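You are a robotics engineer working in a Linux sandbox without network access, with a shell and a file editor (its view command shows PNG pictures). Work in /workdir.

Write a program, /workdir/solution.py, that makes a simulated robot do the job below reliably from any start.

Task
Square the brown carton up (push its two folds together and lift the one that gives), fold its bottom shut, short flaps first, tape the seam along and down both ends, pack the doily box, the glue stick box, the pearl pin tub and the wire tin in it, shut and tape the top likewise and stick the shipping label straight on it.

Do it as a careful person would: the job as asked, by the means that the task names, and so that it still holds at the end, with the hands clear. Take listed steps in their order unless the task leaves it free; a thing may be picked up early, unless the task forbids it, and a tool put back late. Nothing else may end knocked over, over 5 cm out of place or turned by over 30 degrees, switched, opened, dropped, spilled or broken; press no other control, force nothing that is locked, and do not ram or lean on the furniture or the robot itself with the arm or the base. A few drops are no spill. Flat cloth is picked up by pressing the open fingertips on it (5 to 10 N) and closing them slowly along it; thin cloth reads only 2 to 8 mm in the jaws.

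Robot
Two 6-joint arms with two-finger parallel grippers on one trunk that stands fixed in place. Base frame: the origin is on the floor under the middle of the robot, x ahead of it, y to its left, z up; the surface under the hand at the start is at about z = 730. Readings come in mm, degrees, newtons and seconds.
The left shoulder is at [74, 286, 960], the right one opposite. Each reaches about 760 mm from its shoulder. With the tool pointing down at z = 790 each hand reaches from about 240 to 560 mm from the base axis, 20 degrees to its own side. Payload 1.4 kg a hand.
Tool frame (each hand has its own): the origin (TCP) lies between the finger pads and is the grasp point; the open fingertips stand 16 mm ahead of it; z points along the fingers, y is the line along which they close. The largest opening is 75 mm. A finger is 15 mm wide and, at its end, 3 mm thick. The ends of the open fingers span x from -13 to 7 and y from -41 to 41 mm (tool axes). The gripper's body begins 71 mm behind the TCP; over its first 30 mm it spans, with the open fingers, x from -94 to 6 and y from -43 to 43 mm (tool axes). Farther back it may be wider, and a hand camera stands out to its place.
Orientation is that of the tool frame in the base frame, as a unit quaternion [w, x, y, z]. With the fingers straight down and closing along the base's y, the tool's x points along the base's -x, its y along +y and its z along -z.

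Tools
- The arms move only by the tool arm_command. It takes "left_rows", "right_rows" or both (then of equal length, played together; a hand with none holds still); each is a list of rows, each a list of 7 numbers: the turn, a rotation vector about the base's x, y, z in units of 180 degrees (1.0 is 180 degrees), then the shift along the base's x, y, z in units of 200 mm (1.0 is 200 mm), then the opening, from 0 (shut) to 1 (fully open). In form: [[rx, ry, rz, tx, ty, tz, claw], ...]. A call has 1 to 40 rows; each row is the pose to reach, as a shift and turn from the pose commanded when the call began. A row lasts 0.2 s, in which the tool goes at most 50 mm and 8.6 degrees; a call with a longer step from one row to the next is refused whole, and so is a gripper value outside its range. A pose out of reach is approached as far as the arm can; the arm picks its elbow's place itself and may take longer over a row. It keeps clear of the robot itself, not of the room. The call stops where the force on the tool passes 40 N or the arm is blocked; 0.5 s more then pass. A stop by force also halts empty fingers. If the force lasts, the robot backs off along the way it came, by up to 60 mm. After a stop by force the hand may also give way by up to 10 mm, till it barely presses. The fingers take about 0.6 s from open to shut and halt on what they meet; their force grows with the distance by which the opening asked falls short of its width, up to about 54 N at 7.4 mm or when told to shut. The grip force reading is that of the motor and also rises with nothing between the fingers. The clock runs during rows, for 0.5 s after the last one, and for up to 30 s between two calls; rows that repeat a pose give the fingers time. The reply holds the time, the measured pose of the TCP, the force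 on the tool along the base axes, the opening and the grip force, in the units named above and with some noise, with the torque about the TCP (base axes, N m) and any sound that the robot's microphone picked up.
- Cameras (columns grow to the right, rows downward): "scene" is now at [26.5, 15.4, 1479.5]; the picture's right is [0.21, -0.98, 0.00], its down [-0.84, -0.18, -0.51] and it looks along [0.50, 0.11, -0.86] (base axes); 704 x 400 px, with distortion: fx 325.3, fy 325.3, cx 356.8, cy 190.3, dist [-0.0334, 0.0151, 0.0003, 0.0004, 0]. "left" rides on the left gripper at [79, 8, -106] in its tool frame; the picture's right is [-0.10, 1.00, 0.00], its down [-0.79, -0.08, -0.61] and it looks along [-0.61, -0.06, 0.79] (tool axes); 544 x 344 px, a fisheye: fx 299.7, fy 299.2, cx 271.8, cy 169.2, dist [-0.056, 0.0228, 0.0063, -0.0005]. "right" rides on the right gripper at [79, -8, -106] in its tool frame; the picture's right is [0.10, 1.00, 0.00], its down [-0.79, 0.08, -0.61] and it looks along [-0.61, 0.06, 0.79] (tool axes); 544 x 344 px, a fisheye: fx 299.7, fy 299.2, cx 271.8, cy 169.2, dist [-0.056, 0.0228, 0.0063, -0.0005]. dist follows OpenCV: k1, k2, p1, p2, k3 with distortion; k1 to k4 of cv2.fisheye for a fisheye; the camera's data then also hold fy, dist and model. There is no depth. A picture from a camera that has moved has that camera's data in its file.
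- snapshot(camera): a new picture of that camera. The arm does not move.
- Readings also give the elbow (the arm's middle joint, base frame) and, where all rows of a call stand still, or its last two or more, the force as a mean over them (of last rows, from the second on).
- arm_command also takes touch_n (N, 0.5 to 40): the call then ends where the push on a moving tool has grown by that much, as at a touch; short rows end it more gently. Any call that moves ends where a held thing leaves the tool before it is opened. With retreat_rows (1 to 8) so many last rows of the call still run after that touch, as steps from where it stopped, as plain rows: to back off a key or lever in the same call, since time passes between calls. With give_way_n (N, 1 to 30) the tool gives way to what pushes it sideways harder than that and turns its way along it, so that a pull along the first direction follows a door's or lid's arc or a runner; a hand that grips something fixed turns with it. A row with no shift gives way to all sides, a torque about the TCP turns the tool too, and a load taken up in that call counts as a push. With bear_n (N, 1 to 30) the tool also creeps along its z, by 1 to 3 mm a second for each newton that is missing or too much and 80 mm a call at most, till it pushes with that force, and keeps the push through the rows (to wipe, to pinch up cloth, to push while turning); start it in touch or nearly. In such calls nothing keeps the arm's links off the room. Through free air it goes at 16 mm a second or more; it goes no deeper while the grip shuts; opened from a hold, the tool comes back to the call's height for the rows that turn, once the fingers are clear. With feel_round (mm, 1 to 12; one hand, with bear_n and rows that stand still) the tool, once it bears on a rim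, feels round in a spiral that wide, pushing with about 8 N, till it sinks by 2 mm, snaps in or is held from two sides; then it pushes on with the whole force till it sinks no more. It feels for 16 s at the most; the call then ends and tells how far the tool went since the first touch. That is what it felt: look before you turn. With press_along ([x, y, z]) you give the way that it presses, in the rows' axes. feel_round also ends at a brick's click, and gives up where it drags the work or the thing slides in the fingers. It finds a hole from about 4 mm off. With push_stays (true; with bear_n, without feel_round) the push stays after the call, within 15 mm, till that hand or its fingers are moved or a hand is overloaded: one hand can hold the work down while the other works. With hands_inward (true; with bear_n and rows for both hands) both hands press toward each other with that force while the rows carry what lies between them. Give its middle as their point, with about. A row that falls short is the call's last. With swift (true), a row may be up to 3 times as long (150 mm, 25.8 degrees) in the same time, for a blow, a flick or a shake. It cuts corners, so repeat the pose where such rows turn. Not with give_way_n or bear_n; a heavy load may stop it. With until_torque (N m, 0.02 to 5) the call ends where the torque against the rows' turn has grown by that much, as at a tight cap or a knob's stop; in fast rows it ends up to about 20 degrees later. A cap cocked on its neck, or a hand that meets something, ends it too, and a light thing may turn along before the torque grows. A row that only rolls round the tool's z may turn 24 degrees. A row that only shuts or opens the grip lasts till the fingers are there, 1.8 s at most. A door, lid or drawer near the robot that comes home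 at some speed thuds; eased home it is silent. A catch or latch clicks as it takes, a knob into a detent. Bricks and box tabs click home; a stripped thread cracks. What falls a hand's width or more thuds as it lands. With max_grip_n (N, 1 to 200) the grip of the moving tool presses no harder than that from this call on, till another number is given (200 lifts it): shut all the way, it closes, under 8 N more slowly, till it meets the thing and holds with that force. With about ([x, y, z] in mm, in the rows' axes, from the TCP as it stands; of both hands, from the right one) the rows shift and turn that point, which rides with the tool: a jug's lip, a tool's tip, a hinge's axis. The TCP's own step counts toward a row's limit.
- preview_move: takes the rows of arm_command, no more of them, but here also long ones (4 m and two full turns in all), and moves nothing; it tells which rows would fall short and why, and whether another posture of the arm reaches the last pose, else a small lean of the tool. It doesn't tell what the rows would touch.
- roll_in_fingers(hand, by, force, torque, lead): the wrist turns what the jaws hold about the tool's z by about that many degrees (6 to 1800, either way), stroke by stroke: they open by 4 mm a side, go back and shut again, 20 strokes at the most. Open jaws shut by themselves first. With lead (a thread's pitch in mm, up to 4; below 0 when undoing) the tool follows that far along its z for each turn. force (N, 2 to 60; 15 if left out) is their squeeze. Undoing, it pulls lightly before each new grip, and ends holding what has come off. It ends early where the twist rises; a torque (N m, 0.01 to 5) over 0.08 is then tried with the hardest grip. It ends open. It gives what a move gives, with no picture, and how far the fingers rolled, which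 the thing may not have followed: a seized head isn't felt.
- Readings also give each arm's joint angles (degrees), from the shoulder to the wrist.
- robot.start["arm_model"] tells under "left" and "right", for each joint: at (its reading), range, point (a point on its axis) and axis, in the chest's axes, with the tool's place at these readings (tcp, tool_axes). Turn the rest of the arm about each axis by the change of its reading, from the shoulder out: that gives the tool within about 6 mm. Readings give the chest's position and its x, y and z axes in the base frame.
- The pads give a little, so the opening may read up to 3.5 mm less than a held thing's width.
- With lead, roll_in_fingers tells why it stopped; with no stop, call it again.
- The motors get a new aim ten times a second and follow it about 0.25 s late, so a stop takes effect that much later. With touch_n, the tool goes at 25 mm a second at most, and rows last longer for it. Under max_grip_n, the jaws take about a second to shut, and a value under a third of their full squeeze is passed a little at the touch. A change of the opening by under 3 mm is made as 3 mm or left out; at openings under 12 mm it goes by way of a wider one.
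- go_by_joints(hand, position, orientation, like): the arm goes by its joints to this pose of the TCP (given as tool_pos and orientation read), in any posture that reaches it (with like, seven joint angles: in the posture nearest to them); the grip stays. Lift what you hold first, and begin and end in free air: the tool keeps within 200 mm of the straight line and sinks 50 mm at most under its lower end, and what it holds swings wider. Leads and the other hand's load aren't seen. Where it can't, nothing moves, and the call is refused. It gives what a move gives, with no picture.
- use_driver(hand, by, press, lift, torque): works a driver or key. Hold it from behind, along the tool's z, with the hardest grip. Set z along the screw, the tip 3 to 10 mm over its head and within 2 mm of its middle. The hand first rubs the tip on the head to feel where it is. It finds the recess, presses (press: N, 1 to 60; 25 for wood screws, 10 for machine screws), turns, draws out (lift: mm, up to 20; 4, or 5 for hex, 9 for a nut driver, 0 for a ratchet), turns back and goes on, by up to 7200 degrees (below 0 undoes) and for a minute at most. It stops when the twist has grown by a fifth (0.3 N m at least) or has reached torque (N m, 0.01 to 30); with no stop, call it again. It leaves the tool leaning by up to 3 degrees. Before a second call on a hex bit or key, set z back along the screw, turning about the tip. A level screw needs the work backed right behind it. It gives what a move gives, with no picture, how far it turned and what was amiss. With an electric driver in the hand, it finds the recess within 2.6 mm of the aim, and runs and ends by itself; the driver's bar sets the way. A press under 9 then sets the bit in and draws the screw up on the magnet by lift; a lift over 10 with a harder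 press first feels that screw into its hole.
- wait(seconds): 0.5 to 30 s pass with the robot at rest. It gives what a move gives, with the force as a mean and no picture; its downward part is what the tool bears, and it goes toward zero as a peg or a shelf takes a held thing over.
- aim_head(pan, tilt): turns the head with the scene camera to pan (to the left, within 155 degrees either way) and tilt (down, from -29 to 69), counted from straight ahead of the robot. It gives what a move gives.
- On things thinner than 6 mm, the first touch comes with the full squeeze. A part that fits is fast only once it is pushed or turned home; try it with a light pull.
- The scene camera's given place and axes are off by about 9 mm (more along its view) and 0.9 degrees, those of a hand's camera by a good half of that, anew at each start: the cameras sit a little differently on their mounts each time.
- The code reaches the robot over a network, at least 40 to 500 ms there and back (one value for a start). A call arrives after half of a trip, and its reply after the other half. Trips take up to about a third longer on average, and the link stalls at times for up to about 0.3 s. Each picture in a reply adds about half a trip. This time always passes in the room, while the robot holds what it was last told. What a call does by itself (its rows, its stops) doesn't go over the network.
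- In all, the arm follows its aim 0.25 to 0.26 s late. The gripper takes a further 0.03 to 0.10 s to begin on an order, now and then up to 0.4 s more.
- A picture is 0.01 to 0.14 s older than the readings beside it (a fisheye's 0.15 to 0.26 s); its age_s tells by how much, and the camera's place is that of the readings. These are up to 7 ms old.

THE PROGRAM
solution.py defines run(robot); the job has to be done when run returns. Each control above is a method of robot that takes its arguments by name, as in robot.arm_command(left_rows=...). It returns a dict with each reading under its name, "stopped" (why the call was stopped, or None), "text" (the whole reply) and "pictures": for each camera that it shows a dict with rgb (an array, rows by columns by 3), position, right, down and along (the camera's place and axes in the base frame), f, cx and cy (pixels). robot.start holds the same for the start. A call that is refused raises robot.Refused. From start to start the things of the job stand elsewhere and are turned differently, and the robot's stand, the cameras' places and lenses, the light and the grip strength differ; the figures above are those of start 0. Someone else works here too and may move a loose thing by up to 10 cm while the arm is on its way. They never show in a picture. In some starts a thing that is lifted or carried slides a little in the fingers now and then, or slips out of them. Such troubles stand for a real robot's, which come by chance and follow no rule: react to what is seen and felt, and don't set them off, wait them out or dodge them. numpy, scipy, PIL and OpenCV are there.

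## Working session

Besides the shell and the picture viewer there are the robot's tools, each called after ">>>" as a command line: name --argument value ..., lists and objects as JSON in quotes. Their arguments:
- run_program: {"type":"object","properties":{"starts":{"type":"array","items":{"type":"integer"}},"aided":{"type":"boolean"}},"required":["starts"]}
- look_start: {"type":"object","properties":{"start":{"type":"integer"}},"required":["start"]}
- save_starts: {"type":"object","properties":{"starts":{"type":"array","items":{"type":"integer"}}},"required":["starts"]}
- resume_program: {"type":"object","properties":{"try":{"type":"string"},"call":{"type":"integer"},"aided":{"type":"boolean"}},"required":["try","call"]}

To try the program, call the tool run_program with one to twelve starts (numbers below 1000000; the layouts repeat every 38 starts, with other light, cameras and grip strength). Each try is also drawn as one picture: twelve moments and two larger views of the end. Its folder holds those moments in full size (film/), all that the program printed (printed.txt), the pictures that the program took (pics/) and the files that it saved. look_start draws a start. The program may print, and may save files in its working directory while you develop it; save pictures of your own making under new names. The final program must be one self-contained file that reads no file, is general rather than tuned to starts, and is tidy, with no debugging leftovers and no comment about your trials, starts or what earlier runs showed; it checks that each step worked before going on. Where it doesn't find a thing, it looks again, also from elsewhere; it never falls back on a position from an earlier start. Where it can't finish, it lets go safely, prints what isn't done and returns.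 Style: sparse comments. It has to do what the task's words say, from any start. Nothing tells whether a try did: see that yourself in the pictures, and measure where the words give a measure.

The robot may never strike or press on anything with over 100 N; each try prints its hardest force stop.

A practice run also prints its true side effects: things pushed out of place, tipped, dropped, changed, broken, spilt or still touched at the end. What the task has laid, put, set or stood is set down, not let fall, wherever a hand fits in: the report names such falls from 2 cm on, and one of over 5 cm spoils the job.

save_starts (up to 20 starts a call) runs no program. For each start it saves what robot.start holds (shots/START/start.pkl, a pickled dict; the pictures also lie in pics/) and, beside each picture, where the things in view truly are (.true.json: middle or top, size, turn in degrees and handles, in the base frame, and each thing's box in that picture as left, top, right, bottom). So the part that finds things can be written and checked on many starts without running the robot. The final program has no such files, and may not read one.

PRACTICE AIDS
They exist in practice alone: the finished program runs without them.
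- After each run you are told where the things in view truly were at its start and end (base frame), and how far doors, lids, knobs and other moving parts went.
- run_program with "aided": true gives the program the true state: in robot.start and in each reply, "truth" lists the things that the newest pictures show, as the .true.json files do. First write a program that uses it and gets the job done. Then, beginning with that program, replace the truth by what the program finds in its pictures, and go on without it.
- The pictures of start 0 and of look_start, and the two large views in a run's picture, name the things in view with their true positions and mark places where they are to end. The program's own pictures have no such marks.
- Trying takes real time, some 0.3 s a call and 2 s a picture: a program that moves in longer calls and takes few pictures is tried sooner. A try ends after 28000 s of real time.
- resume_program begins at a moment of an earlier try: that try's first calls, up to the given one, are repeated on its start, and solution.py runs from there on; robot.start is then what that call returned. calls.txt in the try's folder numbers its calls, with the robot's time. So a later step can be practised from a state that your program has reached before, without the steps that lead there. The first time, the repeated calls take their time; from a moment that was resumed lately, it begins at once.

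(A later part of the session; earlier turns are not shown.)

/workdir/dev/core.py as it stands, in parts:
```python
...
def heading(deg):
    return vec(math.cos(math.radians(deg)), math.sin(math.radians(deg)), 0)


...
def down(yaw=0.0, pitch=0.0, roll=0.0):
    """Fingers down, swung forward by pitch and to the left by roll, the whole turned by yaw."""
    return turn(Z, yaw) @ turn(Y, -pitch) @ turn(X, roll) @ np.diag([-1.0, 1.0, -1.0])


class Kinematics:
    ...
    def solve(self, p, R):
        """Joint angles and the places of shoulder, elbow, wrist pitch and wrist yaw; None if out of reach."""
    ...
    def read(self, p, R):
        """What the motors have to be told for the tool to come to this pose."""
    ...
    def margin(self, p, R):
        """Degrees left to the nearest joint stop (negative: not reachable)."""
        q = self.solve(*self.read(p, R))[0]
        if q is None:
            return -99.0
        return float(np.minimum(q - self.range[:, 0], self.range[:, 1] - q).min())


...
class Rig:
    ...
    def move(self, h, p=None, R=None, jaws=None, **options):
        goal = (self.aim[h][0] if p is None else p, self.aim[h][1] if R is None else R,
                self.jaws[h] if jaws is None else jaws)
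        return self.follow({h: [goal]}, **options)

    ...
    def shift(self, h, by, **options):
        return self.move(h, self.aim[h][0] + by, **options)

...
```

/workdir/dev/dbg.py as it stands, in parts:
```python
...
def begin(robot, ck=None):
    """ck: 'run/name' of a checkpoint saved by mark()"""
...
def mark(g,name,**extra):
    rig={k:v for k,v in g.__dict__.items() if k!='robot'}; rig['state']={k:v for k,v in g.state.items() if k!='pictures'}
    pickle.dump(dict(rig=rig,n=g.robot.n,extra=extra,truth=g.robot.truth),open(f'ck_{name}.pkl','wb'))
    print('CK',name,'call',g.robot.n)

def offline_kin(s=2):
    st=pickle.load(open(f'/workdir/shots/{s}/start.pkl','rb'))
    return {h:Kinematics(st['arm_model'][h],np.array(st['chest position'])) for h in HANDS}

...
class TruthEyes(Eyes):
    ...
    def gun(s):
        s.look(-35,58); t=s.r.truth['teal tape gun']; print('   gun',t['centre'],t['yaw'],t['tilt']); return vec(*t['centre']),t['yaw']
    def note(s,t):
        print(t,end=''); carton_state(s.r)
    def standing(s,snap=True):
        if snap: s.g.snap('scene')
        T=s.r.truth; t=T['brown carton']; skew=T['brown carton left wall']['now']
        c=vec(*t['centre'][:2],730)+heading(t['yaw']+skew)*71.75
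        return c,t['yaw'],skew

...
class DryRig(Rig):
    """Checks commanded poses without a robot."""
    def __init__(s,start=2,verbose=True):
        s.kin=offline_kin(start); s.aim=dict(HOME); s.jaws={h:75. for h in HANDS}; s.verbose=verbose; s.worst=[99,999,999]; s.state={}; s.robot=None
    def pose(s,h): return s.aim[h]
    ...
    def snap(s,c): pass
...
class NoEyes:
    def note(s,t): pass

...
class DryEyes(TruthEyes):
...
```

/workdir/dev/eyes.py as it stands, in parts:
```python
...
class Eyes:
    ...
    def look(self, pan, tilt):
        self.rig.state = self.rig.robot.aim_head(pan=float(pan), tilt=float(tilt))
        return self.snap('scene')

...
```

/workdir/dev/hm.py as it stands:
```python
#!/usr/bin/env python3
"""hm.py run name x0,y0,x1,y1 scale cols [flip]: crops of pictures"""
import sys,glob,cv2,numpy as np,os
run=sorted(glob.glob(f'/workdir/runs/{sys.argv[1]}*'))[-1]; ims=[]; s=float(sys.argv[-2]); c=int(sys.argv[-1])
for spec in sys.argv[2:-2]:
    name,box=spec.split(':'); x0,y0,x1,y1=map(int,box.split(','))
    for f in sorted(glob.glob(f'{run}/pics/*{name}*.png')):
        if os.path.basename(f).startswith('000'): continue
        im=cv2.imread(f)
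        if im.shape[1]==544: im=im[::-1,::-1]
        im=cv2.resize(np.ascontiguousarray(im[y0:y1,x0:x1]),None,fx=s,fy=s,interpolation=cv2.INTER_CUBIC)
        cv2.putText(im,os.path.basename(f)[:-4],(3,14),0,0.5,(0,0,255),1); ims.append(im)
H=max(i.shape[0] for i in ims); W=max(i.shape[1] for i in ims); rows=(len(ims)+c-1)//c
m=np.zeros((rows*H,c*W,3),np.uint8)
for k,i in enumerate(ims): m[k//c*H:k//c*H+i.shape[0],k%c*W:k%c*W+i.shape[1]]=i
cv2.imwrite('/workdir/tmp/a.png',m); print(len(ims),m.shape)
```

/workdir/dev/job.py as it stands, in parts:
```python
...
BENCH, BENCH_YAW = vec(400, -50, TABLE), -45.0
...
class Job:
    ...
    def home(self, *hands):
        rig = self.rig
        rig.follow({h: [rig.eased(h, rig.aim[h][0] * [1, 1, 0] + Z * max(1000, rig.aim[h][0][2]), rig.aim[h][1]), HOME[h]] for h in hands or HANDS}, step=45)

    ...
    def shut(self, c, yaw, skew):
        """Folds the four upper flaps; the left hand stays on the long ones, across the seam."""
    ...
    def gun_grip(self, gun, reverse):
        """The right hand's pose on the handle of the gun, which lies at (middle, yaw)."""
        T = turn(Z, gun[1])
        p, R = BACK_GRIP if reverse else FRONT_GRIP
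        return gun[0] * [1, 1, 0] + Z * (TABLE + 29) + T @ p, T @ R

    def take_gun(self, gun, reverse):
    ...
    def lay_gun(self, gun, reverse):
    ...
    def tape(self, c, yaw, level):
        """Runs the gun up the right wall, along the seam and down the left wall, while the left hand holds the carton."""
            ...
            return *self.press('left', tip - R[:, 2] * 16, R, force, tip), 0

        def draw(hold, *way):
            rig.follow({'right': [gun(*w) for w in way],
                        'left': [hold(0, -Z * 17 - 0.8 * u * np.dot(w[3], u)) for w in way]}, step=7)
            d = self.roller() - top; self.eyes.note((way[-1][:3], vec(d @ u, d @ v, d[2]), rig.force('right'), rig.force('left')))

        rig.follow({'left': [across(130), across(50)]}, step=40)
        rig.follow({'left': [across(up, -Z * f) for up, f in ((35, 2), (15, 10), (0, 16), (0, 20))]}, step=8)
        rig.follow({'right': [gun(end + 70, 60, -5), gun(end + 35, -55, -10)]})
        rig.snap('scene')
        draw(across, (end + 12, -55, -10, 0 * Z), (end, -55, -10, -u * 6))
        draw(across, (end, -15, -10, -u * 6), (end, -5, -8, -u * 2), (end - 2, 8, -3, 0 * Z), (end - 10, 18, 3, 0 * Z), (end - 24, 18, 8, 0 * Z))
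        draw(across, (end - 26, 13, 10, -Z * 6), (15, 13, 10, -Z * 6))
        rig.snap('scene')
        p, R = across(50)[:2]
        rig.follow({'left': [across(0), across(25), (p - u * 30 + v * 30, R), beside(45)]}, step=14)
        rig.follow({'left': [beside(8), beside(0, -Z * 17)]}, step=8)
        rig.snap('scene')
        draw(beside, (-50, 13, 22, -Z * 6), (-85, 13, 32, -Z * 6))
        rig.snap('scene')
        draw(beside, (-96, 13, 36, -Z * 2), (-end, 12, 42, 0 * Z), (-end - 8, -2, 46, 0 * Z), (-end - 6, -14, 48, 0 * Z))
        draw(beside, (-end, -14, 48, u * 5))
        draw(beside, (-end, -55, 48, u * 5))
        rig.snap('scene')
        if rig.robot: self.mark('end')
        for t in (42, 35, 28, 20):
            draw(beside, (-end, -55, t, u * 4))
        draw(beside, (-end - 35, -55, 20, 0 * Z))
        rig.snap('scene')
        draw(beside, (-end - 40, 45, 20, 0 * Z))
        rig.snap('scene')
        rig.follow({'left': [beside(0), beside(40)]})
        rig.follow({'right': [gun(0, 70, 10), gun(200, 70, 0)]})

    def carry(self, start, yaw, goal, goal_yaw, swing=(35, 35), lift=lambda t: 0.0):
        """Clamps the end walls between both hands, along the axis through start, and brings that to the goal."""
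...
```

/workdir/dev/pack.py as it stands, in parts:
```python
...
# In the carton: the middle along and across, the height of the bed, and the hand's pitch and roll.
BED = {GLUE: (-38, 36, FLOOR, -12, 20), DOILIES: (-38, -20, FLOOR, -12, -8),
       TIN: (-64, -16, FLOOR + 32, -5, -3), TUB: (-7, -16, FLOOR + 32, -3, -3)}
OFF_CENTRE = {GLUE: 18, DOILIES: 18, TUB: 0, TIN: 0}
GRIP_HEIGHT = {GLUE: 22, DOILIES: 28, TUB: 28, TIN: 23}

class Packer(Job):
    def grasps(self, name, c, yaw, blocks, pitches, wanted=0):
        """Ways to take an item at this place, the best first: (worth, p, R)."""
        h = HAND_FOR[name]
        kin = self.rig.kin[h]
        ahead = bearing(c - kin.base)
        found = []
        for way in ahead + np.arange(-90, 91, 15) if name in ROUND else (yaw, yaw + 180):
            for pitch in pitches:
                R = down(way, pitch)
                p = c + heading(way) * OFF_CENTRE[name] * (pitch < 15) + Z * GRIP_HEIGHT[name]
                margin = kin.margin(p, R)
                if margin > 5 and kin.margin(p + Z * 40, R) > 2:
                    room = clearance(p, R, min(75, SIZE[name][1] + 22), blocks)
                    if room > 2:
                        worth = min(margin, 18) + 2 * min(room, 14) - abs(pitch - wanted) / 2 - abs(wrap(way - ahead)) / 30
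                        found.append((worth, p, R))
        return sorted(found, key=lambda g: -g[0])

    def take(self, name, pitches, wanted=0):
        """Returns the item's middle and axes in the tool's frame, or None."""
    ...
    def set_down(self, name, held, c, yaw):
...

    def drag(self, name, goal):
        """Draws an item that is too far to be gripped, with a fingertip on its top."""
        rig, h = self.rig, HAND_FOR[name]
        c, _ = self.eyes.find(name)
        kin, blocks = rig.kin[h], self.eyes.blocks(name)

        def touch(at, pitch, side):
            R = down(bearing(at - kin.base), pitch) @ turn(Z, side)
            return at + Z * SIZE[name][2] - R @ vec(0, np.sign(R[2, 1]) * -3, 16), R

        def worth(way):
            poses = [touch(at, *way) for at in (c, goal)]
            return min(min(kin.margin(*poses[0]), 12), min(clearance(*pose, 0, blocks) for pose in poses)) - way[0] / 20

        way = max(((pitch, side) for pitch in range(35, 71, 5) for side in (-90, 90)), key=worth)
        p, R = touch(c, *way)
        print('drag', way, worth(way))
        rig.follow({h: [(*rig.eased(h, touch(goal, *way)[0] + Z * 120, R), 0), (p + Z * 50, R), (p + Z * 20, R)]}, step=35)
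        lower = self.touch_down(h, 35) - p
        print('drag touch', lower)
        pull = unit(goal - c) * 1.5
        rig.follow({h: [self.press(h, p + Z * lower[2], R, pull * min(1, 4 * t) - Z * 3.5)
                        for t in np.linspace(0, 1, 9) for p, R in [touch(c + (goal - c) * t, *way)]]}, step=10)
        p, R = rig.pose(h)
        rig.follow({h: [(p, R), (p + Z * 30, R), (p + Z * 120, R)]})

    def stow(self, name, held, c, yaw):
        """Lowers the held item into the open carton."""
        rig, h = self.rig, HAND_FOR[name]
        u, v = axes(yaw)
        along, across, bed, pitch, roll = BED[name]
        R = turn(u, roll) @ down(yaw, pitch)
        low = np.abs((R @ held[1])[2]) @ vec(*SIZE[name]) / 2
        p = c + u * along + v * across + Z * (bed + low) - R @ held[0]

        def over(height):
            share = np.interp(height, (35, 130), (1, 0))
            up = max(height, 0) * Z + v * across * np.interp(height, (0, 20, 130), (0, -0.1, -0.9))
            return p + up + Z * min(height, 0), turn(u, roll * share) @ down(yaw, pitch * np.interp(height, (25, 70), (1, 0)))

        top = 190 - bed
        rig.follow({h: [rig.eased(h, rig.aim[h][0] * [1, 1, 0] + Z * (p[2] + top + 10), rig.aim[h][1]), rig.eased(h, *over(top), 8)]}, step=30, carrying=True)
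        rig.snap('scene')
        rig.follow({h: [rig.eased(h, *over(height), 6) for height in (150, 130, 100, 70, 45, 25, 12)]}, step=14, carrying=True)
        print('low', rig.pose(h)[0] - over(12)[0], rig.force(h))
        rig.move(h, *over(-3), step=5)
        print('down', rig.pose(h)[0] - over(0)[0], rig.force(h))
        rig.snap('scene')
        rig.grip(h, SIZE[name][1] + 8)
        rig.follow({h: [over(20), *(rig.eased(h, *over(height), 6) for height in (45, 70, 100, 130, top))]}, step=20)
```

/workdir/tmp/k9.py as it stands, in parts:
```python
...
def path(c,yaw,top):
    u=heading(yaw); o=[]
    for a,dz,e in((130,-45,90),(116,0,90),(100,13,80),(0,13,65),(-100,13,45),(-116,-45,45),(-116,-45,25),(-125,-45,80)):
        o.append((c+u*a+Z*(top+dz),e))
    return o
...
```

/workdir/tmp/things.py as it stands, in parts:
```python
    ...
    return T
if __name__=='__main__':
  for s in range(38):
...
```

>>> resume_program --try "runs/067_start2" --call 224 --aided true

```text
start 2: the program crashed; ended at 380 s after 4 calls; force stops 0; side effects: none; picture: runs/068_start2/film.png
truly, at the start (base frame, mm): brown carton middle [386.0, 0.0, 732.0], turned -88.0 degrees; doily box middle [496.0, 194.0, 746.0], turned -64.0 degrees; brown carton inside top [347.0, -1.0, 803.0], turned -88.0 degrees; glue stick box middle [346.0, 247.0, 741.0], turned -36.0 degrees; pearl pin tub middle [630.0, -142.0, 747.0], turned 127.0 degrees; wire tin middle [788.0, -315.0, 743.0], turned 159.0 degrees; shipping label middle [539.0, 330.0, 805.0], turned -91.0 degrees; doily ruffle middle [202.0, 558.0, 769.0], turned -16.0 degrees; doily ruffle middle [285.0, 574.0, 769.0], turned 31.0 degrees; doily ruffle middle [186.0, 643.0, 769.0],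 turned -157.0 degrees; doily ruffle middle [268.0, 659.0, 769.0], turned -110.0 degrees; ribbon bow middle [390.0, 595.0, 762.0], turned 101.0 degrees; teal tape gun middle [497.0, -400.0, 759.0], turned 16.0 degrees; pick board middle [277.0, 617.0, 743.0], turned -79.0 degrees; doily ruffle middle [351.0, 675.0, 769.0], turned -63.0 degrees; brown carton right bottom flap middle [315.0, -173.0, 734.0], turned to -0.0 degrees (shut 90.0, open 0.0)
truly, at the end (base frame, mm): brown carton middle [403.0, 48.0, 777.0], turned -46.0 degrees; doily box middle [496.0, 194.0, 746.0], turned -64.0 degrees; brown carton inside top [352.0, -2.0, 738.0], turned -46.0 degrees; glue stick box middle [346.0, 247.0, 741.0], turned -36.0 degrees; pearl pin tub middle [630.0, -142.0, 747.0], turned 127.0 degrees; wire tin middle [788.0, -315.0, 743.0], turned 159.0 degrees; shipping label middle [539.0, 330.0, 805.0], turned -91.0 degrees; doily ruffle middle [285.0, 574.0, 769.0], turned 31.0 degrees; doily ruffle middle [202.0, 558.0, 769.0], turned -16.0 degrees; teal tape gun middle [458.0, -373.0, 759.0], turned 63.0 degrees; ribbon bow middle [390.0, 595.0, 762.0], turned 101.0 degrees; brown carton left top flap middle [283.0, 68.0, 855.0], turned to 0.0 degrees (shut 90.0, open 0.0); pick board middle [277.0, 617.0, 743.0], turned -79.0 degrees; doily ruffle middle [268.0, 659.0, 769.0], turned -110.0 degrees; doily ruffle middle [186.0, 643.0, 769.0], turned -157.0 degrees; label feeder middle [565.0, 330.0, 767.0], turned -91.0 degrees
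truly, parts that move: brown carton right bottom flap turns from 90 (shut) to 0 (open) degrees: -0 at the start, -0 to 90.8 on the way, 89.9 at the end; brown carton front bottom flap turns from 90 (shut) to 0 (open) degrees: 90.3 at the start, 90.2 to 90.3 on the way, 90.2 at the end; brown carton left wall turns from 90 (shut) to 0 (open) degrees: 87.5 at the start, 87.5 to 87.5 on the way, 87.5 at the end; brown carton right wall turns from 90 (shut) to 0 (open) degrees: 87.5 at the start, 87.5 to 87.5 on the way, 87.5 at the end; brown carton right top flap turns from 90 (shut) to 0 (open) degrees: -0 at the start, -0 to -0 on the way, -0 at the end; brown carton left bottom flap turns from 90 (shut) to 0 (open) degrees: 90 at the start, 89.9 to 90 on the way, 89.9 at the end; brown carton left top flap turns from 90 (shut) to 0 (open) degrees: 0 at the start, 0 to 0 on the way, 0 at the end; brown carton back bottom flap turns from 90 (shut) to 0 (open) degrees: 90.3 at the start, 90.1 to 90.3 on the way, 90.1 at the end
Traceback (most recent call last):
  File "solution.py", line 11, in run
    held=j.take(name,(-12,-6,0,6,12),-12); j.stow(name,held,c,yaw); j.home('left'); e.look(0,66); e.items()
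                                           ~~~~~~^^^^^^^^^^^^^^^^^
  File "/workdir/dev/pack.py", line 90, in stow
    low = np.abs((R @ held[1])[2]) @ vec(*SIZE[name]) / 2
                      ~~~~^^^
TypeError: 'NoneType' object is not subscriptable
```

```bash
cd /workdir; python3 - <<'E'
s=open('dev/dbg.py').read()
s=s.replace("""        c=vec(*t['centre'][:2],730)+heading(t['yaw']+skew)*71.75
""","""        if t['centre'][2]<800: return vec(*t['centre'][:2],730)-heading(t['yaw']+180-skew)*71.75,t['yaw'],180-skew
        c=vec(*t['centre'][:2],730)+heading(t['yaw']+skew)*71.75
""")
open('dev/dbg.py','w').write(s)
E
```

```text
(no output)
```

>>> resume_program --try "runs/067_start2" --call 224 --aided true

```text
start 2: the program crashed; ended at 479 s after 58 calls; force stops 0; side effects: none; picture: runs/069_start2/film.png
truly, at the start (base frame, mm): brown carton middle [386.0, 0.0, 732.0], turned -88.0 degrees; doily box middle [496.0, 194.0, 746.0], turned -64.0 degrees; brown carton inside top [347.0, -1.0, 803.0], turned -88.0 degrees; glue stick box middle [346.0, 247.0, 741.0], turned -36.0 degrees; pearl pin tub middle [630.0, -142.0, 747.0], turned 127.0 degrees; wire tin middle [788.0, -315.0, 743.0], turned 159.0 degrees; shipping label middle [539.0, 330.0, 805.0], turned -91.0 degrees; doily ruffle middle [202.0, 558.0, 769.0], turned -16.0 degrees; doily ruffle middle [285.0, 574.0, 769.0], turned 31.0 degrees; doily ruffle middle [186.0, 643.0, 769.0], turned -157.0 degrees; doily ruffle middle [268.0, 659.0, 769.0], turned -110.0 degrees; ribbon bow middle [390.0, 595.0, 762.0], turned 101.0 degrees; teal tape gun middle [497.0, -400.0, 759.0], turned 16.0 degrees; pick board middle [277.0, 617.0, 743.0], turned -79.0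 degrees; doily ruffle middle [351.0, 675.0, 769.0], turned -63.0 degrees; brown carton right bottom flap middle [315.0, -173.0, 734.0], turned to -0.0 degrees (shut 90.0, open 0.0)
truly, at the end (base frame, mm): brown carton middle [402.0, 43.0, 777.0], turned -47.0 degrees; doily box middle [312.0, 4.0, 753.0], turned -46.0 degrees; brown carton inside top [350.0, -6.0, 738.0], turned -47.0 degrees; glue stick box middle [371.0, 25.0, 748.0], turned -48.0 degrees; pearl pin tub middle [492.0, -170.0, 747.0], turned 131.0 degrees; wire tin middle [760.0, -294.0, 755.0], turned -125.0 degrees; shipping label middle [539.0, 330.0, 805.0], turned -91.0 degrees; doily ruffle middle [285.0, 574.0, 769.0], turned 31.0 degrees; doily ruffle middle [202.0, 558.0, 769.0], turned -16.0 degrees; teal tape gun middle [458.0, -373.0, 759.0], turned 63.0 degrees; ribbon bow middle [390.0, 595.0, 762.0], turned 101.0 degrees; brown carton left top flap middle [282.0, 66.0, 855.0], turned to 0.0 degrees (shut 90.0, open 0.0); pick board middle [277.0, 617.0, 743.0], turned -79.0 degrees; doily ruffle middle [268.0, 659.0, 769.0], turned -110.0 degrees; doily ruffle middle [186.0, 643.0, 769.0], turned -157.0 degrees; label feeder middle [565.0, 330.0, 767.0], turned -91.0 degrees
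truly, parts that move: brown carton right bottom flap turns from 90 (shut) to 0 (open) degrees: -0 at the start, -0 to 89.9 on the way, 89.8 at the end; brown carton left top flap turns from 90 (shut) to 0 (open) degrees: 0 at the start, 0 to 0 on the way, 0 at the end; brown carton left wall turns from 90 (shut) to 0 (open) degrees: 87.5 at the start, 87.5 to 87.5 on the way, 87.5 at the end; brown carton front top flap turns from 90 (shut) to 0 (open) degrees: 0.6 at the start, 0.6 to 0.6 on the way, 0.6 at the end; brown carton left bottom flap turns from 90 (shut) to 0 (open) degrees: 89.9 at the start, 89.8 to 89.9 on the way, 89.8 at the end; brown carton front bottom flap turns from 90 (shut) to 0 (open) degrees: 90.2 at the start, 90.2 to 90.2 on the way, 90.2 at the end; brown carton back bottom flap turns from 90 (shut) to 0 (open) degrees: 90.1 at the start, 90.1 to 90.2 on the way, 90.2 at the end; brown carton back wall turns from 90 (shut) to 0 (open) degrees: 92.5 at the start, 92.5 to 92.5 on the way, 92.5 at the end
took glue stick box 39.7 [14.5  0.6 23.1] 42.149428840218754 -37.26525029252071
low [  4.8 -12.6   3.4] [-1.2  0.6  2.7]
down [ 11.8 -21.4   5.1] [ 0.  -0.3  7.3]
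   carton [354.5  -4.9] -45.0 | glue -12,29,18 y-1 t0
took doily box 53.4 [19.5 -3.1 27.1] 38.321840219797494 -65.40353700051224
low [ 1.2 -4.8 -0.3] [ 1.1 -1.8 -1.1]
down [ 0.9 -6.4 -1.9] [-1.9  0.8  2.2]
   carton [351.7  -8.2] -47.0 | doily -36,-21,23 y1 t0 | glue -11,37,18 y-1 t0
CK boxes call 260
took pearl pin tub 50.4 [ 9.8  0.2 26.3] 33.5 15.389209772911922
(array([ 492., -170.,  730.]), 131.0)
drag (50, -90) 9.5
drag touch [-0.5 -0.5 -0.1]
Traceback (most recent call last):
  File "solution.py", line 14, in run
    j.drag(TIN,vec(690,-260,730)); j.home('right'); print(e.find(TIN)); mark(g,'dragged',park=park)
                                                          ~~~~~~^^^^^
  File "/workdir/dev/dbg.py", line 178, in _find
    return s.places[name]
           ~~~~~~~~^^^^^^
KeyError: 'wire tin'
```

```bash
cd /workdir; python3 dev/hm.py 069 scene:220,80,520,320 1.45 4; grep -n "" runs/069_start2/calls.txt | tail -12 | cut -c1-260
```

```text
15 (1392, 1740, 3)
271:271 458.3 s arm_command
272:272 459.4 s aim_head
273:273 459.6 s snapshot
274:274 460.8 s aim_head
275:275 461.0 s snapshot
276:276 465.6 s arm_command
277:277 467.7 s arm_command
278:278 472.1 s arm_command
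279:279 473.9 s arm_command
280:280 478.0 s arm_command
281:281 479.1 s aim_head
282:282 479.2 s snapshot
```

View /workdir/tmp/a.png

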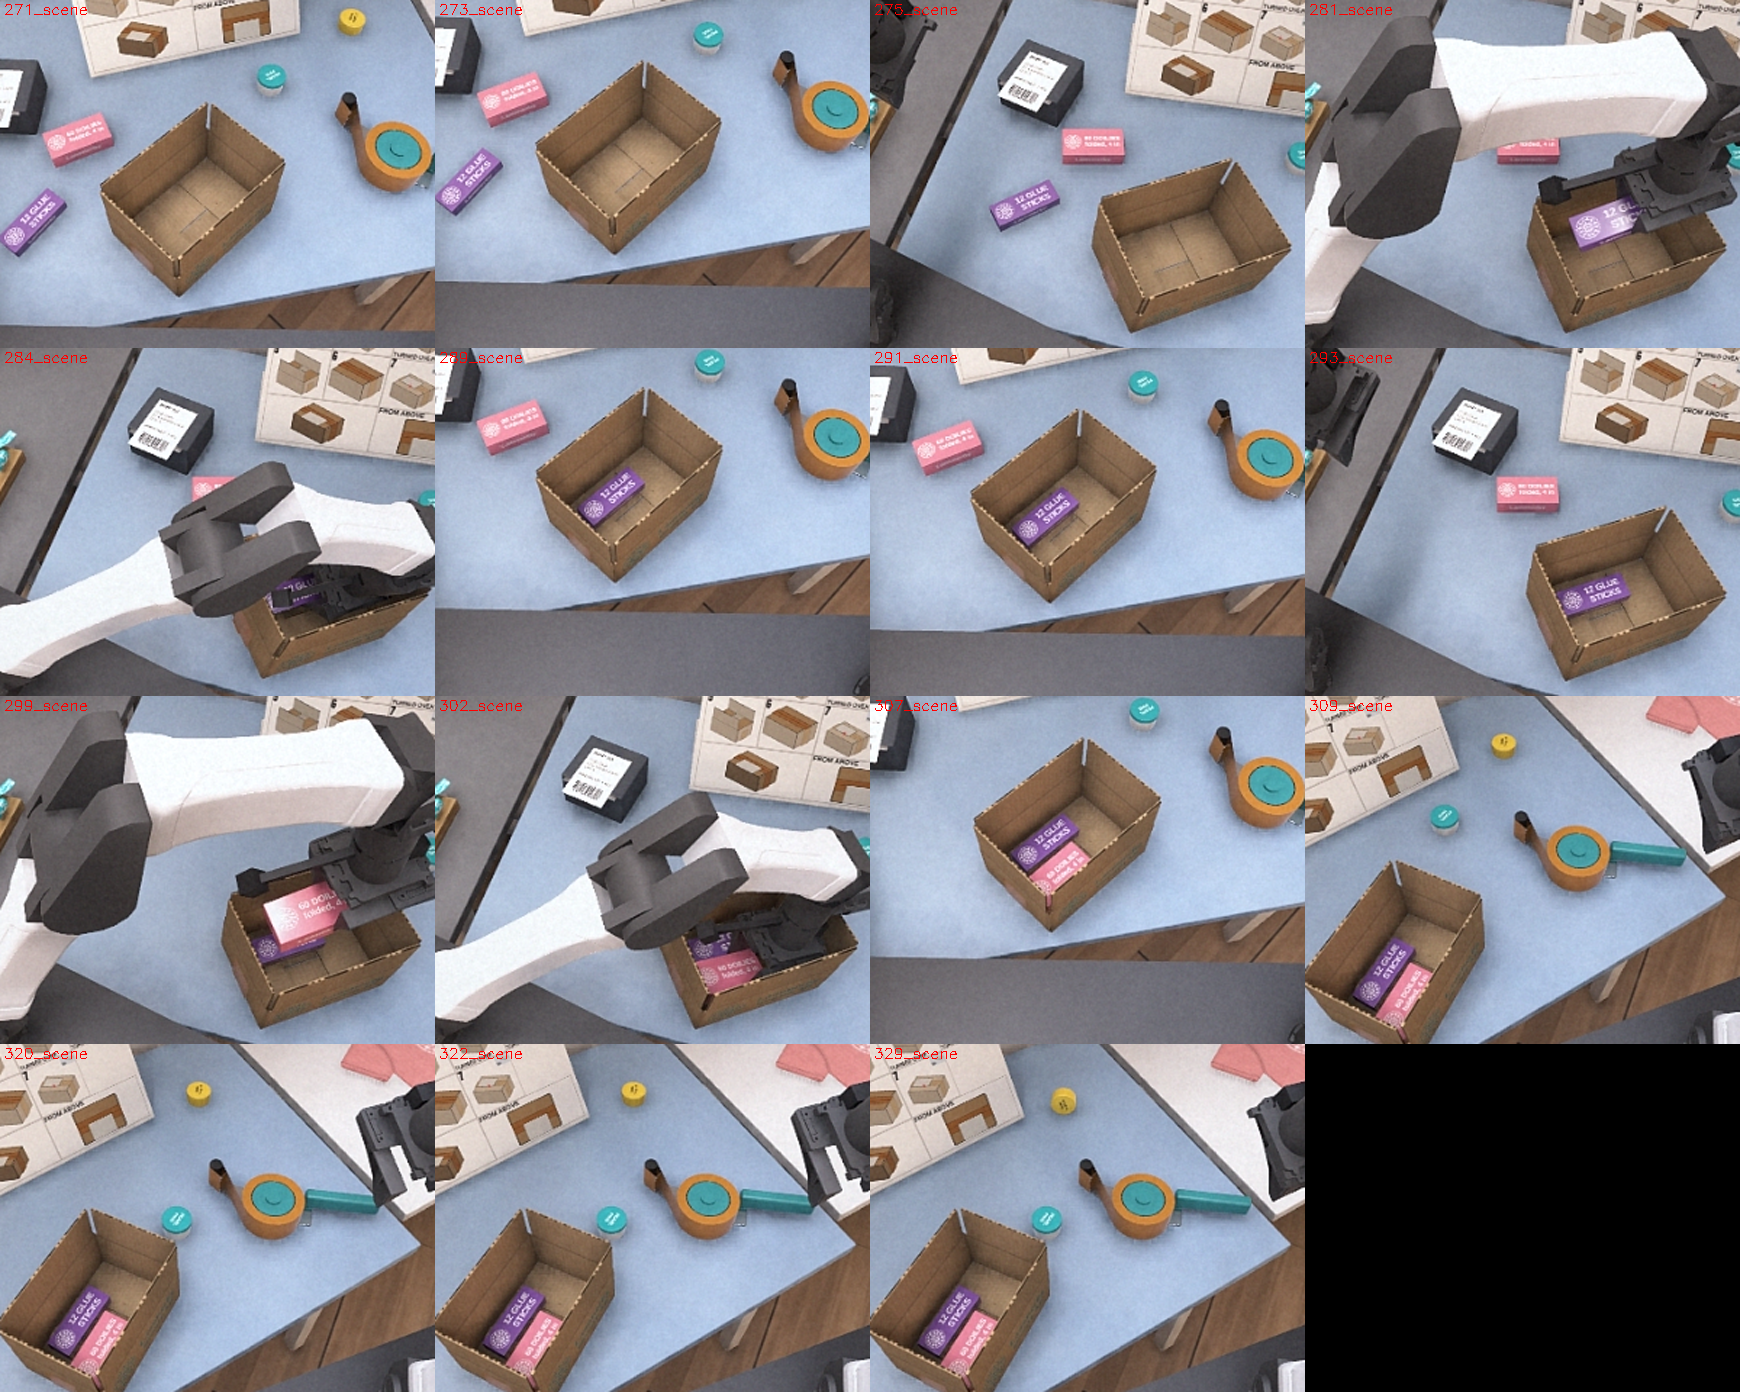

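```bash
cd /workdir; cat > tmp/reach.py <<'E'
import sys; sys.path.insert(0,'/workdir/dev')
from dbg import *
K=offline_kin(); k=K['right']; print(k.upper,k.fore,k.link,k.wrist,k.lead,k.range)
st=pickle.load(open('/workdir/shots/2/start.pkl','rb'))
for pitch in (40,45,50,55,58,60,63):
  for z in (24,30):
    R=down(0,pitch)
    rs=[max([r for r in range(500,800,2) if k.margin(vec(60+r,-300,730+z),R)>m] or [0]) for m in (0,3,6,10)]
    tip=R@vec(7,0,16); tip2=R@vec(-8,0,16); cam=R@vec(79,0,-119)
    print(pitch,z,rs,'tips',tip[[0,2]]+[0,z],tip2[[0,2]]+[0,z],'cam',cam[[0,2]]+[0,z], k.solve(vec(60+rs[0],-300,730+z),R)[0])
E
python3 tmp/reach.py; ls runs/0{03,04,05}_start2/pics | head -30
```

```text
263.99632573200716 252.2525321973994 73.9392508314306 [ -44.     0.  -166.3] 20.00249984376952 [[-148.  173.]
 [ -88.  118.]
 [   2.  175.]
 [ -88.   88.]
 [   2.  178.]
 [-118.  118.]]
40 24 [656, 656, 656, 656] tips [4.9 7.2] [16.4 16.9] cam [-137.    64.4] [ 0.  85.8 21.  33.2 90.   0. ]
40 30 [656, 656, 656, 656] tips [ 4.9 13.2] [16.4 22.9] cam [-137.    70.4] [ 0.  85.3 20.7 34.1 90.   0. ]
45 24 [674, 674, 674, 674] tips [6.4 7.7] [17.  18.3] cam [-140.    52.3] [ 0.  86.9 21.2 26.8 90.   0. ]
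45 30 [674, 674, 674, 674] tips [ 6.4 13.7] [17.  24.3] cam [-140.    58.3] [ 0.  86.2 21.3 27.5 90.   0. ]
50 24 [690, 690, 690, 690] tips [7.8 8.4] [17.4 19.8] cam [-141.9   40. ] [ 0.  87.3 23.3 19.3 90.   0. ]
50 30 [690, 690, 690, 690] tips [ 7.8 14.4] [17.4 25.8] cam [-141.9   46. ] [ 0.  86.4 23.8 19.8 90.   0. ]
55 24 [706, 706, 706, 706] tips [9.1 9.1] [17.7 21.4] cam [-142.8   27.5] [ 0.  90.3 20.5 14.2 90.   0. ]
55 30 [706, 706, 706, 706] tips [ 9.1 15.1] [17.7 27.4] cam [-142.8   33.5] [ 0.  89.  21.7 14.2 90.   0. ]
58 24 [714, 714, 714, 714] tips [9.9 9.6] [17.8 22.3] cam [-142.8   20.1] [ 0.  91.  21.2  9.8 90.   0. ]
58 30 [714, 714, 714, 714] tips [ 9.9 15.6] [17.8 28.3] cam [-142.8   26.1] [ 0.  89.6 22.6  9.7 90.   0. ]
60 24 [720, 720, 720, 720] tips [10.4  9.9] [17.9 22.9] cam [-142.6   15.1] [ 0.  93.8 16.8  9.4 90.   0. ]
60 30 [720, 720, 720, 720] tips [10.4 15.9] [17.9 28.9] cam [-142.6   21.1] [ 0.  91.7 19.8  8.5 90.   0. ]
63 24 [726, 726, 726, 726] tips [11.1 10.5] [17.9 23.9] cam [-141.9    7.6] [ 0.  92.7 21.5  2.8 90.   0. ]
63 30 [726, 726, 726, 726] tips [11.1 16.5] [17.9 29.9] cam [-141.9   13.6] [ 0.  91.1 23.4  2.5 90.   0. ]
runs/003_start2/pics:
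000_left.json
000_left.png
000_right.json
000_right.png
000_scene.json
000_scene.png

runs/004_start2/pics:
000_left.json
000_left.png
000_right.json
000_right.png
000_scene.json
000_scene.png
002_right.json
002_right.png
004_right.json
004_right.png
006_right.json
006_right.png
009_left.json
009_left.png

runs/005_start2/pics:
000_left.json
000_left.png
000_right.json
000_right.png
000_scene.json
```

```bash
cd /workdir; python3 - <<'E'
s=open('dev/pack.py').read()
i=s.index('    def drag('); j=s.index('    def stow(')
s=s[:i]+s[j:]
s=s.replace("""BED = {GLUE: (-38, 36, FLOOR, -12, 20), DOILIES: (-38, -20, FLOOR, -12, -8),
       TIN: (-64, -16, FLOOR + 32, -5, -3), TUB: (-7, -16, FLOOR + 32, -3, -3)}
OFF_CENTRE = {GLUE: 18, DOILIES: 18, TUB: 0, TIN: 0}
GRIP_HEIGHT = {GLUE: 22, DOILIES: 28, TUB: 28, TIN: 23}""","""BED = {GLUE: (-22, 35, FLOOR, -3, 18), DOILIES: (-30, -20, FLOOR, -3, -8),
       TIN: (-62, -16, FLOOR + 32, -4, -3), TUB: (-4, -16, FLOOR + 32, -2, -3)}
OFF_CENTRE = {GLUE: 17, DOILIES: 25, TUB: 0, TIN: 0}
GRIP_HEIGHT = {GLUE: 23, DOILIES: 30, TUB: 29, TIN: 24}""")
s=s.replace("""            for pitch in pitches:
                R = down(way, pitch)
                p = c + heading(way) * OFF_CENTRE[name] * (pitch < 15) + Z * GRIP_HEIGHT[name]
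                margin = kin.margin(p, R)
                if margin > 5 and kin.margin(p + Z * 40, R) > 2:
""","""            for pitch in pitches:
                R = down(way, pitch)
                short = np.interp(pitch, (15, 16, 45, 58), (-OFF_CENTRE[name], 0, 6, 22))
                p = c - heading(way) * short + Z * max(GRIP_HEIGHT[name], pitch - 28)
                margin = kin.margin(p, R)
                if margin > 5 and kin.margin(p + Z * 40 + heading(ahead) * 3, R) > 2:
""")
s=s.replace("np.interp(height, (25, 70), (1, 0)))","np.interp(height, (45, 100), (1, 0)))")
open('dev/pack.py','w').write(s)
E
cat > solution.py <<'E'
import sys; sys.path.insert(0,'/workdir/dev'); sys.path.insert(0,'/workdir/tmp')
from dbg import *
from pack import *
PITCH=(*range(0,51,5),53,56,58)
def run(robot):
    robot,g,ex=begin(robot,'067/open'); robot.quiet=2; robot.strict=True
    e=TruthEyes(g); j=Packer(g,e); j.mark=lambda n: mark(g,n)
    try:
        park=ex['park']
        for name in (GLUE,DOILIES):
            e.look(0,64); c,yaw,skew=e.standing(False); e.places[CARTON]=(c,yaw)
            held=j.take(name,(-3,3,9),-3); j.stow(name,held,c,yaw); j.home('left'); e.look(0,66); e.items()
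        mark(g,'boxes',park=park)
        held=j.take(TIN,PITCH); j.set_down(TIN,held,vec(510,-170,730),10); j.home('right'); print(e.find(TIN))
        for name in (TIN,TUB):
            if name==TUB: held=j.take(TUB,PITCH); j.set_down(TUB,held,vec(510,-170,730),20); j.home('right'); print(e.find(TUB))
            e.look(0,64); c,yaw,skew=e.standing(False); e.places[CARTON]=(c,yaw)
            held=j.take(name,(-3,2,7),-3); j.stow(name,held,c,yaw); j.home('right'); e.look(0,66); e.items()
        mark(g,'packed',park=park)
    except Halt: g.snap('scene')
if __name__=='__main__':
    g=DryRig(verbose=1); e=DryEyes(); j=Packer(g,e); c,yaw=vec(355,0,730),-45; e.places[CARTON]=c,yaw
    for name in (GLUE,DOILIES):
        held=j.take(name,(-3,3,9),-3); j.stow(name,held,c,yaw); j.home('left')
    held=j.take(TIN,PITCH); j.set_down(TIN,held,vec(510,-170,730),10); e.places[TUB]=vec(490,-170,730),0
    held=j.take(TUB,(-3,2,7),-3); j.stow(TUB,held,c,yaw); j.stow(TIN,held,c,yaw)
E
python3 solution.py
```

```text
took glue stick box 0 [15.8 -0.  23.9] 45.149428840218754 -36.0
low [0. 0. 0.] [0. 0. 0.]
down [ 0.  0. -3.] [0. 0. 0.]
took doily box 0 [23.4  0.  31.3] 44.321840219797494 -64.0
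low [0. 0. 0.] [0. 0. 0.]
down [ 0.  0. -3.] [0. 0. 0.]
took wire tin 0 [13.8  0.  34.6] 7.129185694787566 -1.1726719414035511
took pearl pin tub 0 [-1.5 -0.  29. ] 46.0 16.837311974445594
low [0. 0. 0.] [0. 0. 0.]
down [ 0.  0. -3.] [0. 0. 0.]
low [0. 0. 0.] [0. 0. 0.]
down [ 0.  0. -3.] [0. 0. 0.]
```

>>> resume_program --try "runs/067_start2" --call 224 --aided true

```text
start 2: the program ran to its end; ended at 546 s after 98 calls; force stops 0; side effects: none; picture: runs/070_start2/film.png
truly, at the start (base frame, mm): brown carton middle [386.0, 0.0, 732.0], turned -88.0 degrees; doily box middle [496.0, 194.0, 746.0], turned -64.0 degrees; brown carton inside top [347.0, -1.0, 803.0], turned -88.0 degrees; glue stick box middle [346.0, 247.0, 741.0], turned -36.0 degrees; pearl pin tub middle [630.0, -142.0, 747.0], turned 127.0 degrees; wire tin middle [788.0, -315.0, 743.0], turned 159.0 degrees; shipping label middle [539.0, 330.0, 805.0], turned -91.0 degrees; doily ruffle middle [202.0, 558.0, 769.0], turned -16.0 degrees; doily ruffle middle [285.0, 574.0, 769.0], turned 31.0 degrees; doily ruffle middle [186.0, 643.0, 769.0], turned -157.0 degrees; doily ruffle middle [268.0, 659.0, 769.0], turned -110.0 degrees; ribbon bow middle [390.0, 595.0, 762.0], turned 101.0 degrees; teal tape gun middle [497.0, -400.0, 759.0], turned 16.0 degrees; pick board middle [277.0, 617.0, 743.0], turned -79.0 degrees; doily ruffle middle [351.0, 675.0, 769.0], turned -63.0 degrees; brown carton right bottom flap middle [315.0, -173.0, 734.0], turned to -0.0 degrees (shut 90.0, open 0.0)
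truly, at the end (base frame, mm): brown carton middle [407.0, 43.0, 777.0], turned -48.0 degrees; doily box middle [320.0, 0.0, 753.0], turned -49.0 degrees; glue stick box middle [370.0, 30.0, 748.0], turned -46.0 degrees; pearl pin tub middle [343.0, -17.0, 786.0], turned 67.0 degrees; wire tin middle [305.0, 26.0, 782.0], turned 100.0 degrees; shipping label middle [539.0, 330.0, 805.0], turned -91.0 degrees; doily ruffle middle [285.0, 574.0, 769.0], turned 31.0 degrees; doily ruffle middle [202.0, 558.0, 769.0], turned -16.0 degrees; teal tape gun middle [458.0, -373.0, 759.0], turned 63.0 degrees; ribbon bow middle [390.0, 595.0, 762.0], turned 101.0 degrees; pick board middle [277.0, 617.0, 743.0], turned -79.0 degrees; brown carton left top flap middle [287.0, 68.0, 855.0], turned to 0.0 degrees (shut 90.0, open 0.0); doily ruffle middle [268.0, 659.0, 769.0], turned -110.0 degrees; doily ruffle middle [186.0, 643.0, 769.0], turned -157.0 degrees; doily ruffle middle [351.0, 675.0, 769.0], turned -63.0 degrees; label feeder middle [565.0, 330.0, 767.0], turned -91.0 degrees
truly, parts that move: brown carton right bottom flap turns from 90 (shut) to 0 (open) degrees: -0 at the start, -0 to 89.9 on the way, 89.8 at the end; brown carton left top flap turns from 90 (shut) to 0 (open) degrees: 0 at the start, 0 to 0 on the way, 0 at the end; brown carton left wall turns from 90 (shut) to 0 (open) degrees: 87.5 at the start, 87.5 to 87.5 on the way, 87.5 at the end; brown carton front top flap turns from 90 (shut) to 0 (open) degrees: 0.6 at the start, 0.6 to 0.6 on the way, 0.6 at the end; brown carton left bottom flap turns from 90 (shut) to 0 (open) degrees: 89.9 at the start, 89.8 to 89.9 on the way, 89.8 at the end; brown carton front bottom flap turns from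 90 (shut) to 0 (open) degrees: 90.2 at the start, 90.2 to 90.2 on the way, 90.2 at the end; brown carton back bottom flap turns from 90 (shut) to 0 (open) degrees: 90.1 at the start, 90.1 to 90.1 on the way, 90.1 at the end; brown carton back wall turns from 90 (shut) to 0 (open) degrees: 92.5 at the start, 92.5 to 92.5 on the way, 92.5 at the end
took glue stick box 39.5 [17.9  0.9 22.7] 45.149428840218754 -37.32538734842031
low [-0.  -5.7 -1.4] [-3.4  3.3  0.2]
down [ 1.3 -9.   3. ] [-3.2  2.3  4.6]
   carton [356.6  -4. ] -46.0 | glue -17,29,18 y-2 t0
took doily box 53.2 [30.7 -1.  27. ] 41.321840219797494 -65.2672650260101
low [-0.2 -5.3 -1.5] [-4.1  3.9 -0.1]
down [ 0.6 -4.9 -2.2] [-0.2 -0.1  1.2]
   carton [355.8  -7.3] -48.0 | doily -28,-22,23 y-1 t4 | glue -18,35,18 y2 t0
CK boxes call 260
took wire tin 47.5 [10.7  0.4 32.8] 14.099974562341231 -1.038669378496952
(array([ 515., -169.,  730.]), 164.0)
took wire tin 50.0 [-1.5 -0.1 22.9] 46.0 16.107694842124204
low [ 0.9 -2.   0.5] [1.1 0.1 0.6]
down [ 0.3 -0.1 -1.1] [ 1.2 -0.4  2.1]
   carton [355.8  -7.3] -48.0 | doily -29,-22,23 y-1 t0 | glue -18,35,18 y2 t0 | wire -59,-15,52 y-32 t0
took pearl pin tub 50.7 [12.7 -0.4 28.1] 33.5 15.55594518609135
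(array([ 511., -170.,  730.]), 131.0)
took pearl pin tub 50.2 [-1.3 -0.3 29.3] 46.0 15.995611445970757
low [ 0.6 -0.9  0.4] [-0.3  0.8 -0.1]
down [-0.5  0.5 -2.6] [-0.4 -0.8  0. ]
   carton [355.8  -7.3] -48.0 | doily -29,-22,23 y-1 t0 | glue -18,35,18 y2 t0 | pearl -1,-16,56 y-65 t0 | wire -59,-15,52 y-32 t0
CK packed call 322
```

```bash
cd /workdir; python3 - <<'E'
s=open('dev/job.py').read()
s=s.replace("""draw(beside, (-96, 13, 36, -Z * 2), (-end, 12, 42, 0 * Z), (-end - 8, -2, 46, 0 * Z), (-end - 6, -14, 48, 0 * Z))
        draw(beside, (-end, -14, 48, u * 5))
        draw(beside, (-end, -55, 48, u * 5))""","""draw(beside, (-96, 13, 38, -Z * 2), (-end, 12, 45, 0 * Z), (-end - 8, -2, 51, 0 * Z), (-end - 6, -14, 54, 0 * Z))
        draw(beside, (-end, -14, 54, u * 5))
        draw(beside, (-end, -55, 54, u * 5))""")
s=s.replace("for t in (42, 35, 28, 20):","for t in (48, 42, 36, 30):")
s=s.replace("draw(beside, (-end - 35, -55, 20, 0 * Z))","draw(beside, (-end - 35, -55, 30, 0 * Z))").replace("draw(beside, (-end - 40, 45, 20, 0 * Z))","draw(beside, (-end - 40, 45, 25, 0 * Z))")
s=s.replace("-Z * 17","-Z * 14").replace("((35, 2), (15, 10), (0, 16), (0, 20))","((35, 2), (15, 10), (0, 14), (0, 16))")
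open('dev/job.py','w').write(s)
E
cat > solution.py <<'E'
import sys; sys.path.insert(0,'/workdir/dev'); sys.path.insert(0,'/workdir/tmp')
from dbg import *
from pack import *
TOP=vec(428,-50,730)
def run(robot):
    robot,g,ex=begin(robot,'070/packed'); robot.quiet=2; robot.strict=True
    e=TruthEyes(g); j=Packer(g,e); j.mark=lambda n: mark(g,n)
    try:
        park=ex['park']; c,yaw,skew=e.standing()
        j.carry(c+Z*55,yaw,TOP+Z*55,-45); j.home(); e.look(0,60); e.items(); mark(g,'carried',park=park)
        c,yaw,skew=e.standing(); j.shut(c-Z*68.75,yaw,skew); j.home(); e.look(0,60); e.note('shut'); mark(g,'topshut',park=park)
        j.take_gun(e.gun(),True); g.shift('right',Z*60); e.look(0,60); c,yaw,skew=e.standing(); mark(g,'topgun',park=park)
        j.tape(c,yaw,94.5); j.home('left'); p,R=j.gun_grip(park,True); g.move('right',p+Z*200,R); j.lay_gun(park,True); j.home('right'); e.look(0,60); e.note('taped'); mark(g,'toptaped',park=park)
    except Halt: g.snap('scene')
if __name__=='__main__':
    g=DryRig(verbose=1); e=DryEyes(); j=Packer(g,e); j.mark=lambda n:0
    j.carry(vec(355,-7,785),-48,TOP+Z*55,-45); j.home()
    j.shut(TOP-Z*68.75,-45,92.5); j.home(); gun=vec(458,-373,730),63
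    j.take_gun(gun,True); g.shift('right',Z*60); j.tape(TOP,-45,94.5); print('bottom'); j.tape(BENCH,-45,163.25)
E
python3 - <<'E'
s=open('/workdir/dev/dbg.py').read()
s=s.replace("s.state={}; s.robot=None","s.state={'right_moment':0}; s.robot=None")
open('/workdir/dev/dbg.py','w').write(s)
E
python3 solution.py
```

```text
   arrive:128 < shut:150 {'r': 24} gap 11 plate 156
along -59.5667179248372
gun grip 0 [0. 0. 2.]
   draw:247 < tape:267 {'r': 26, 'l': 41} gap 70 plate 13
bottom
```

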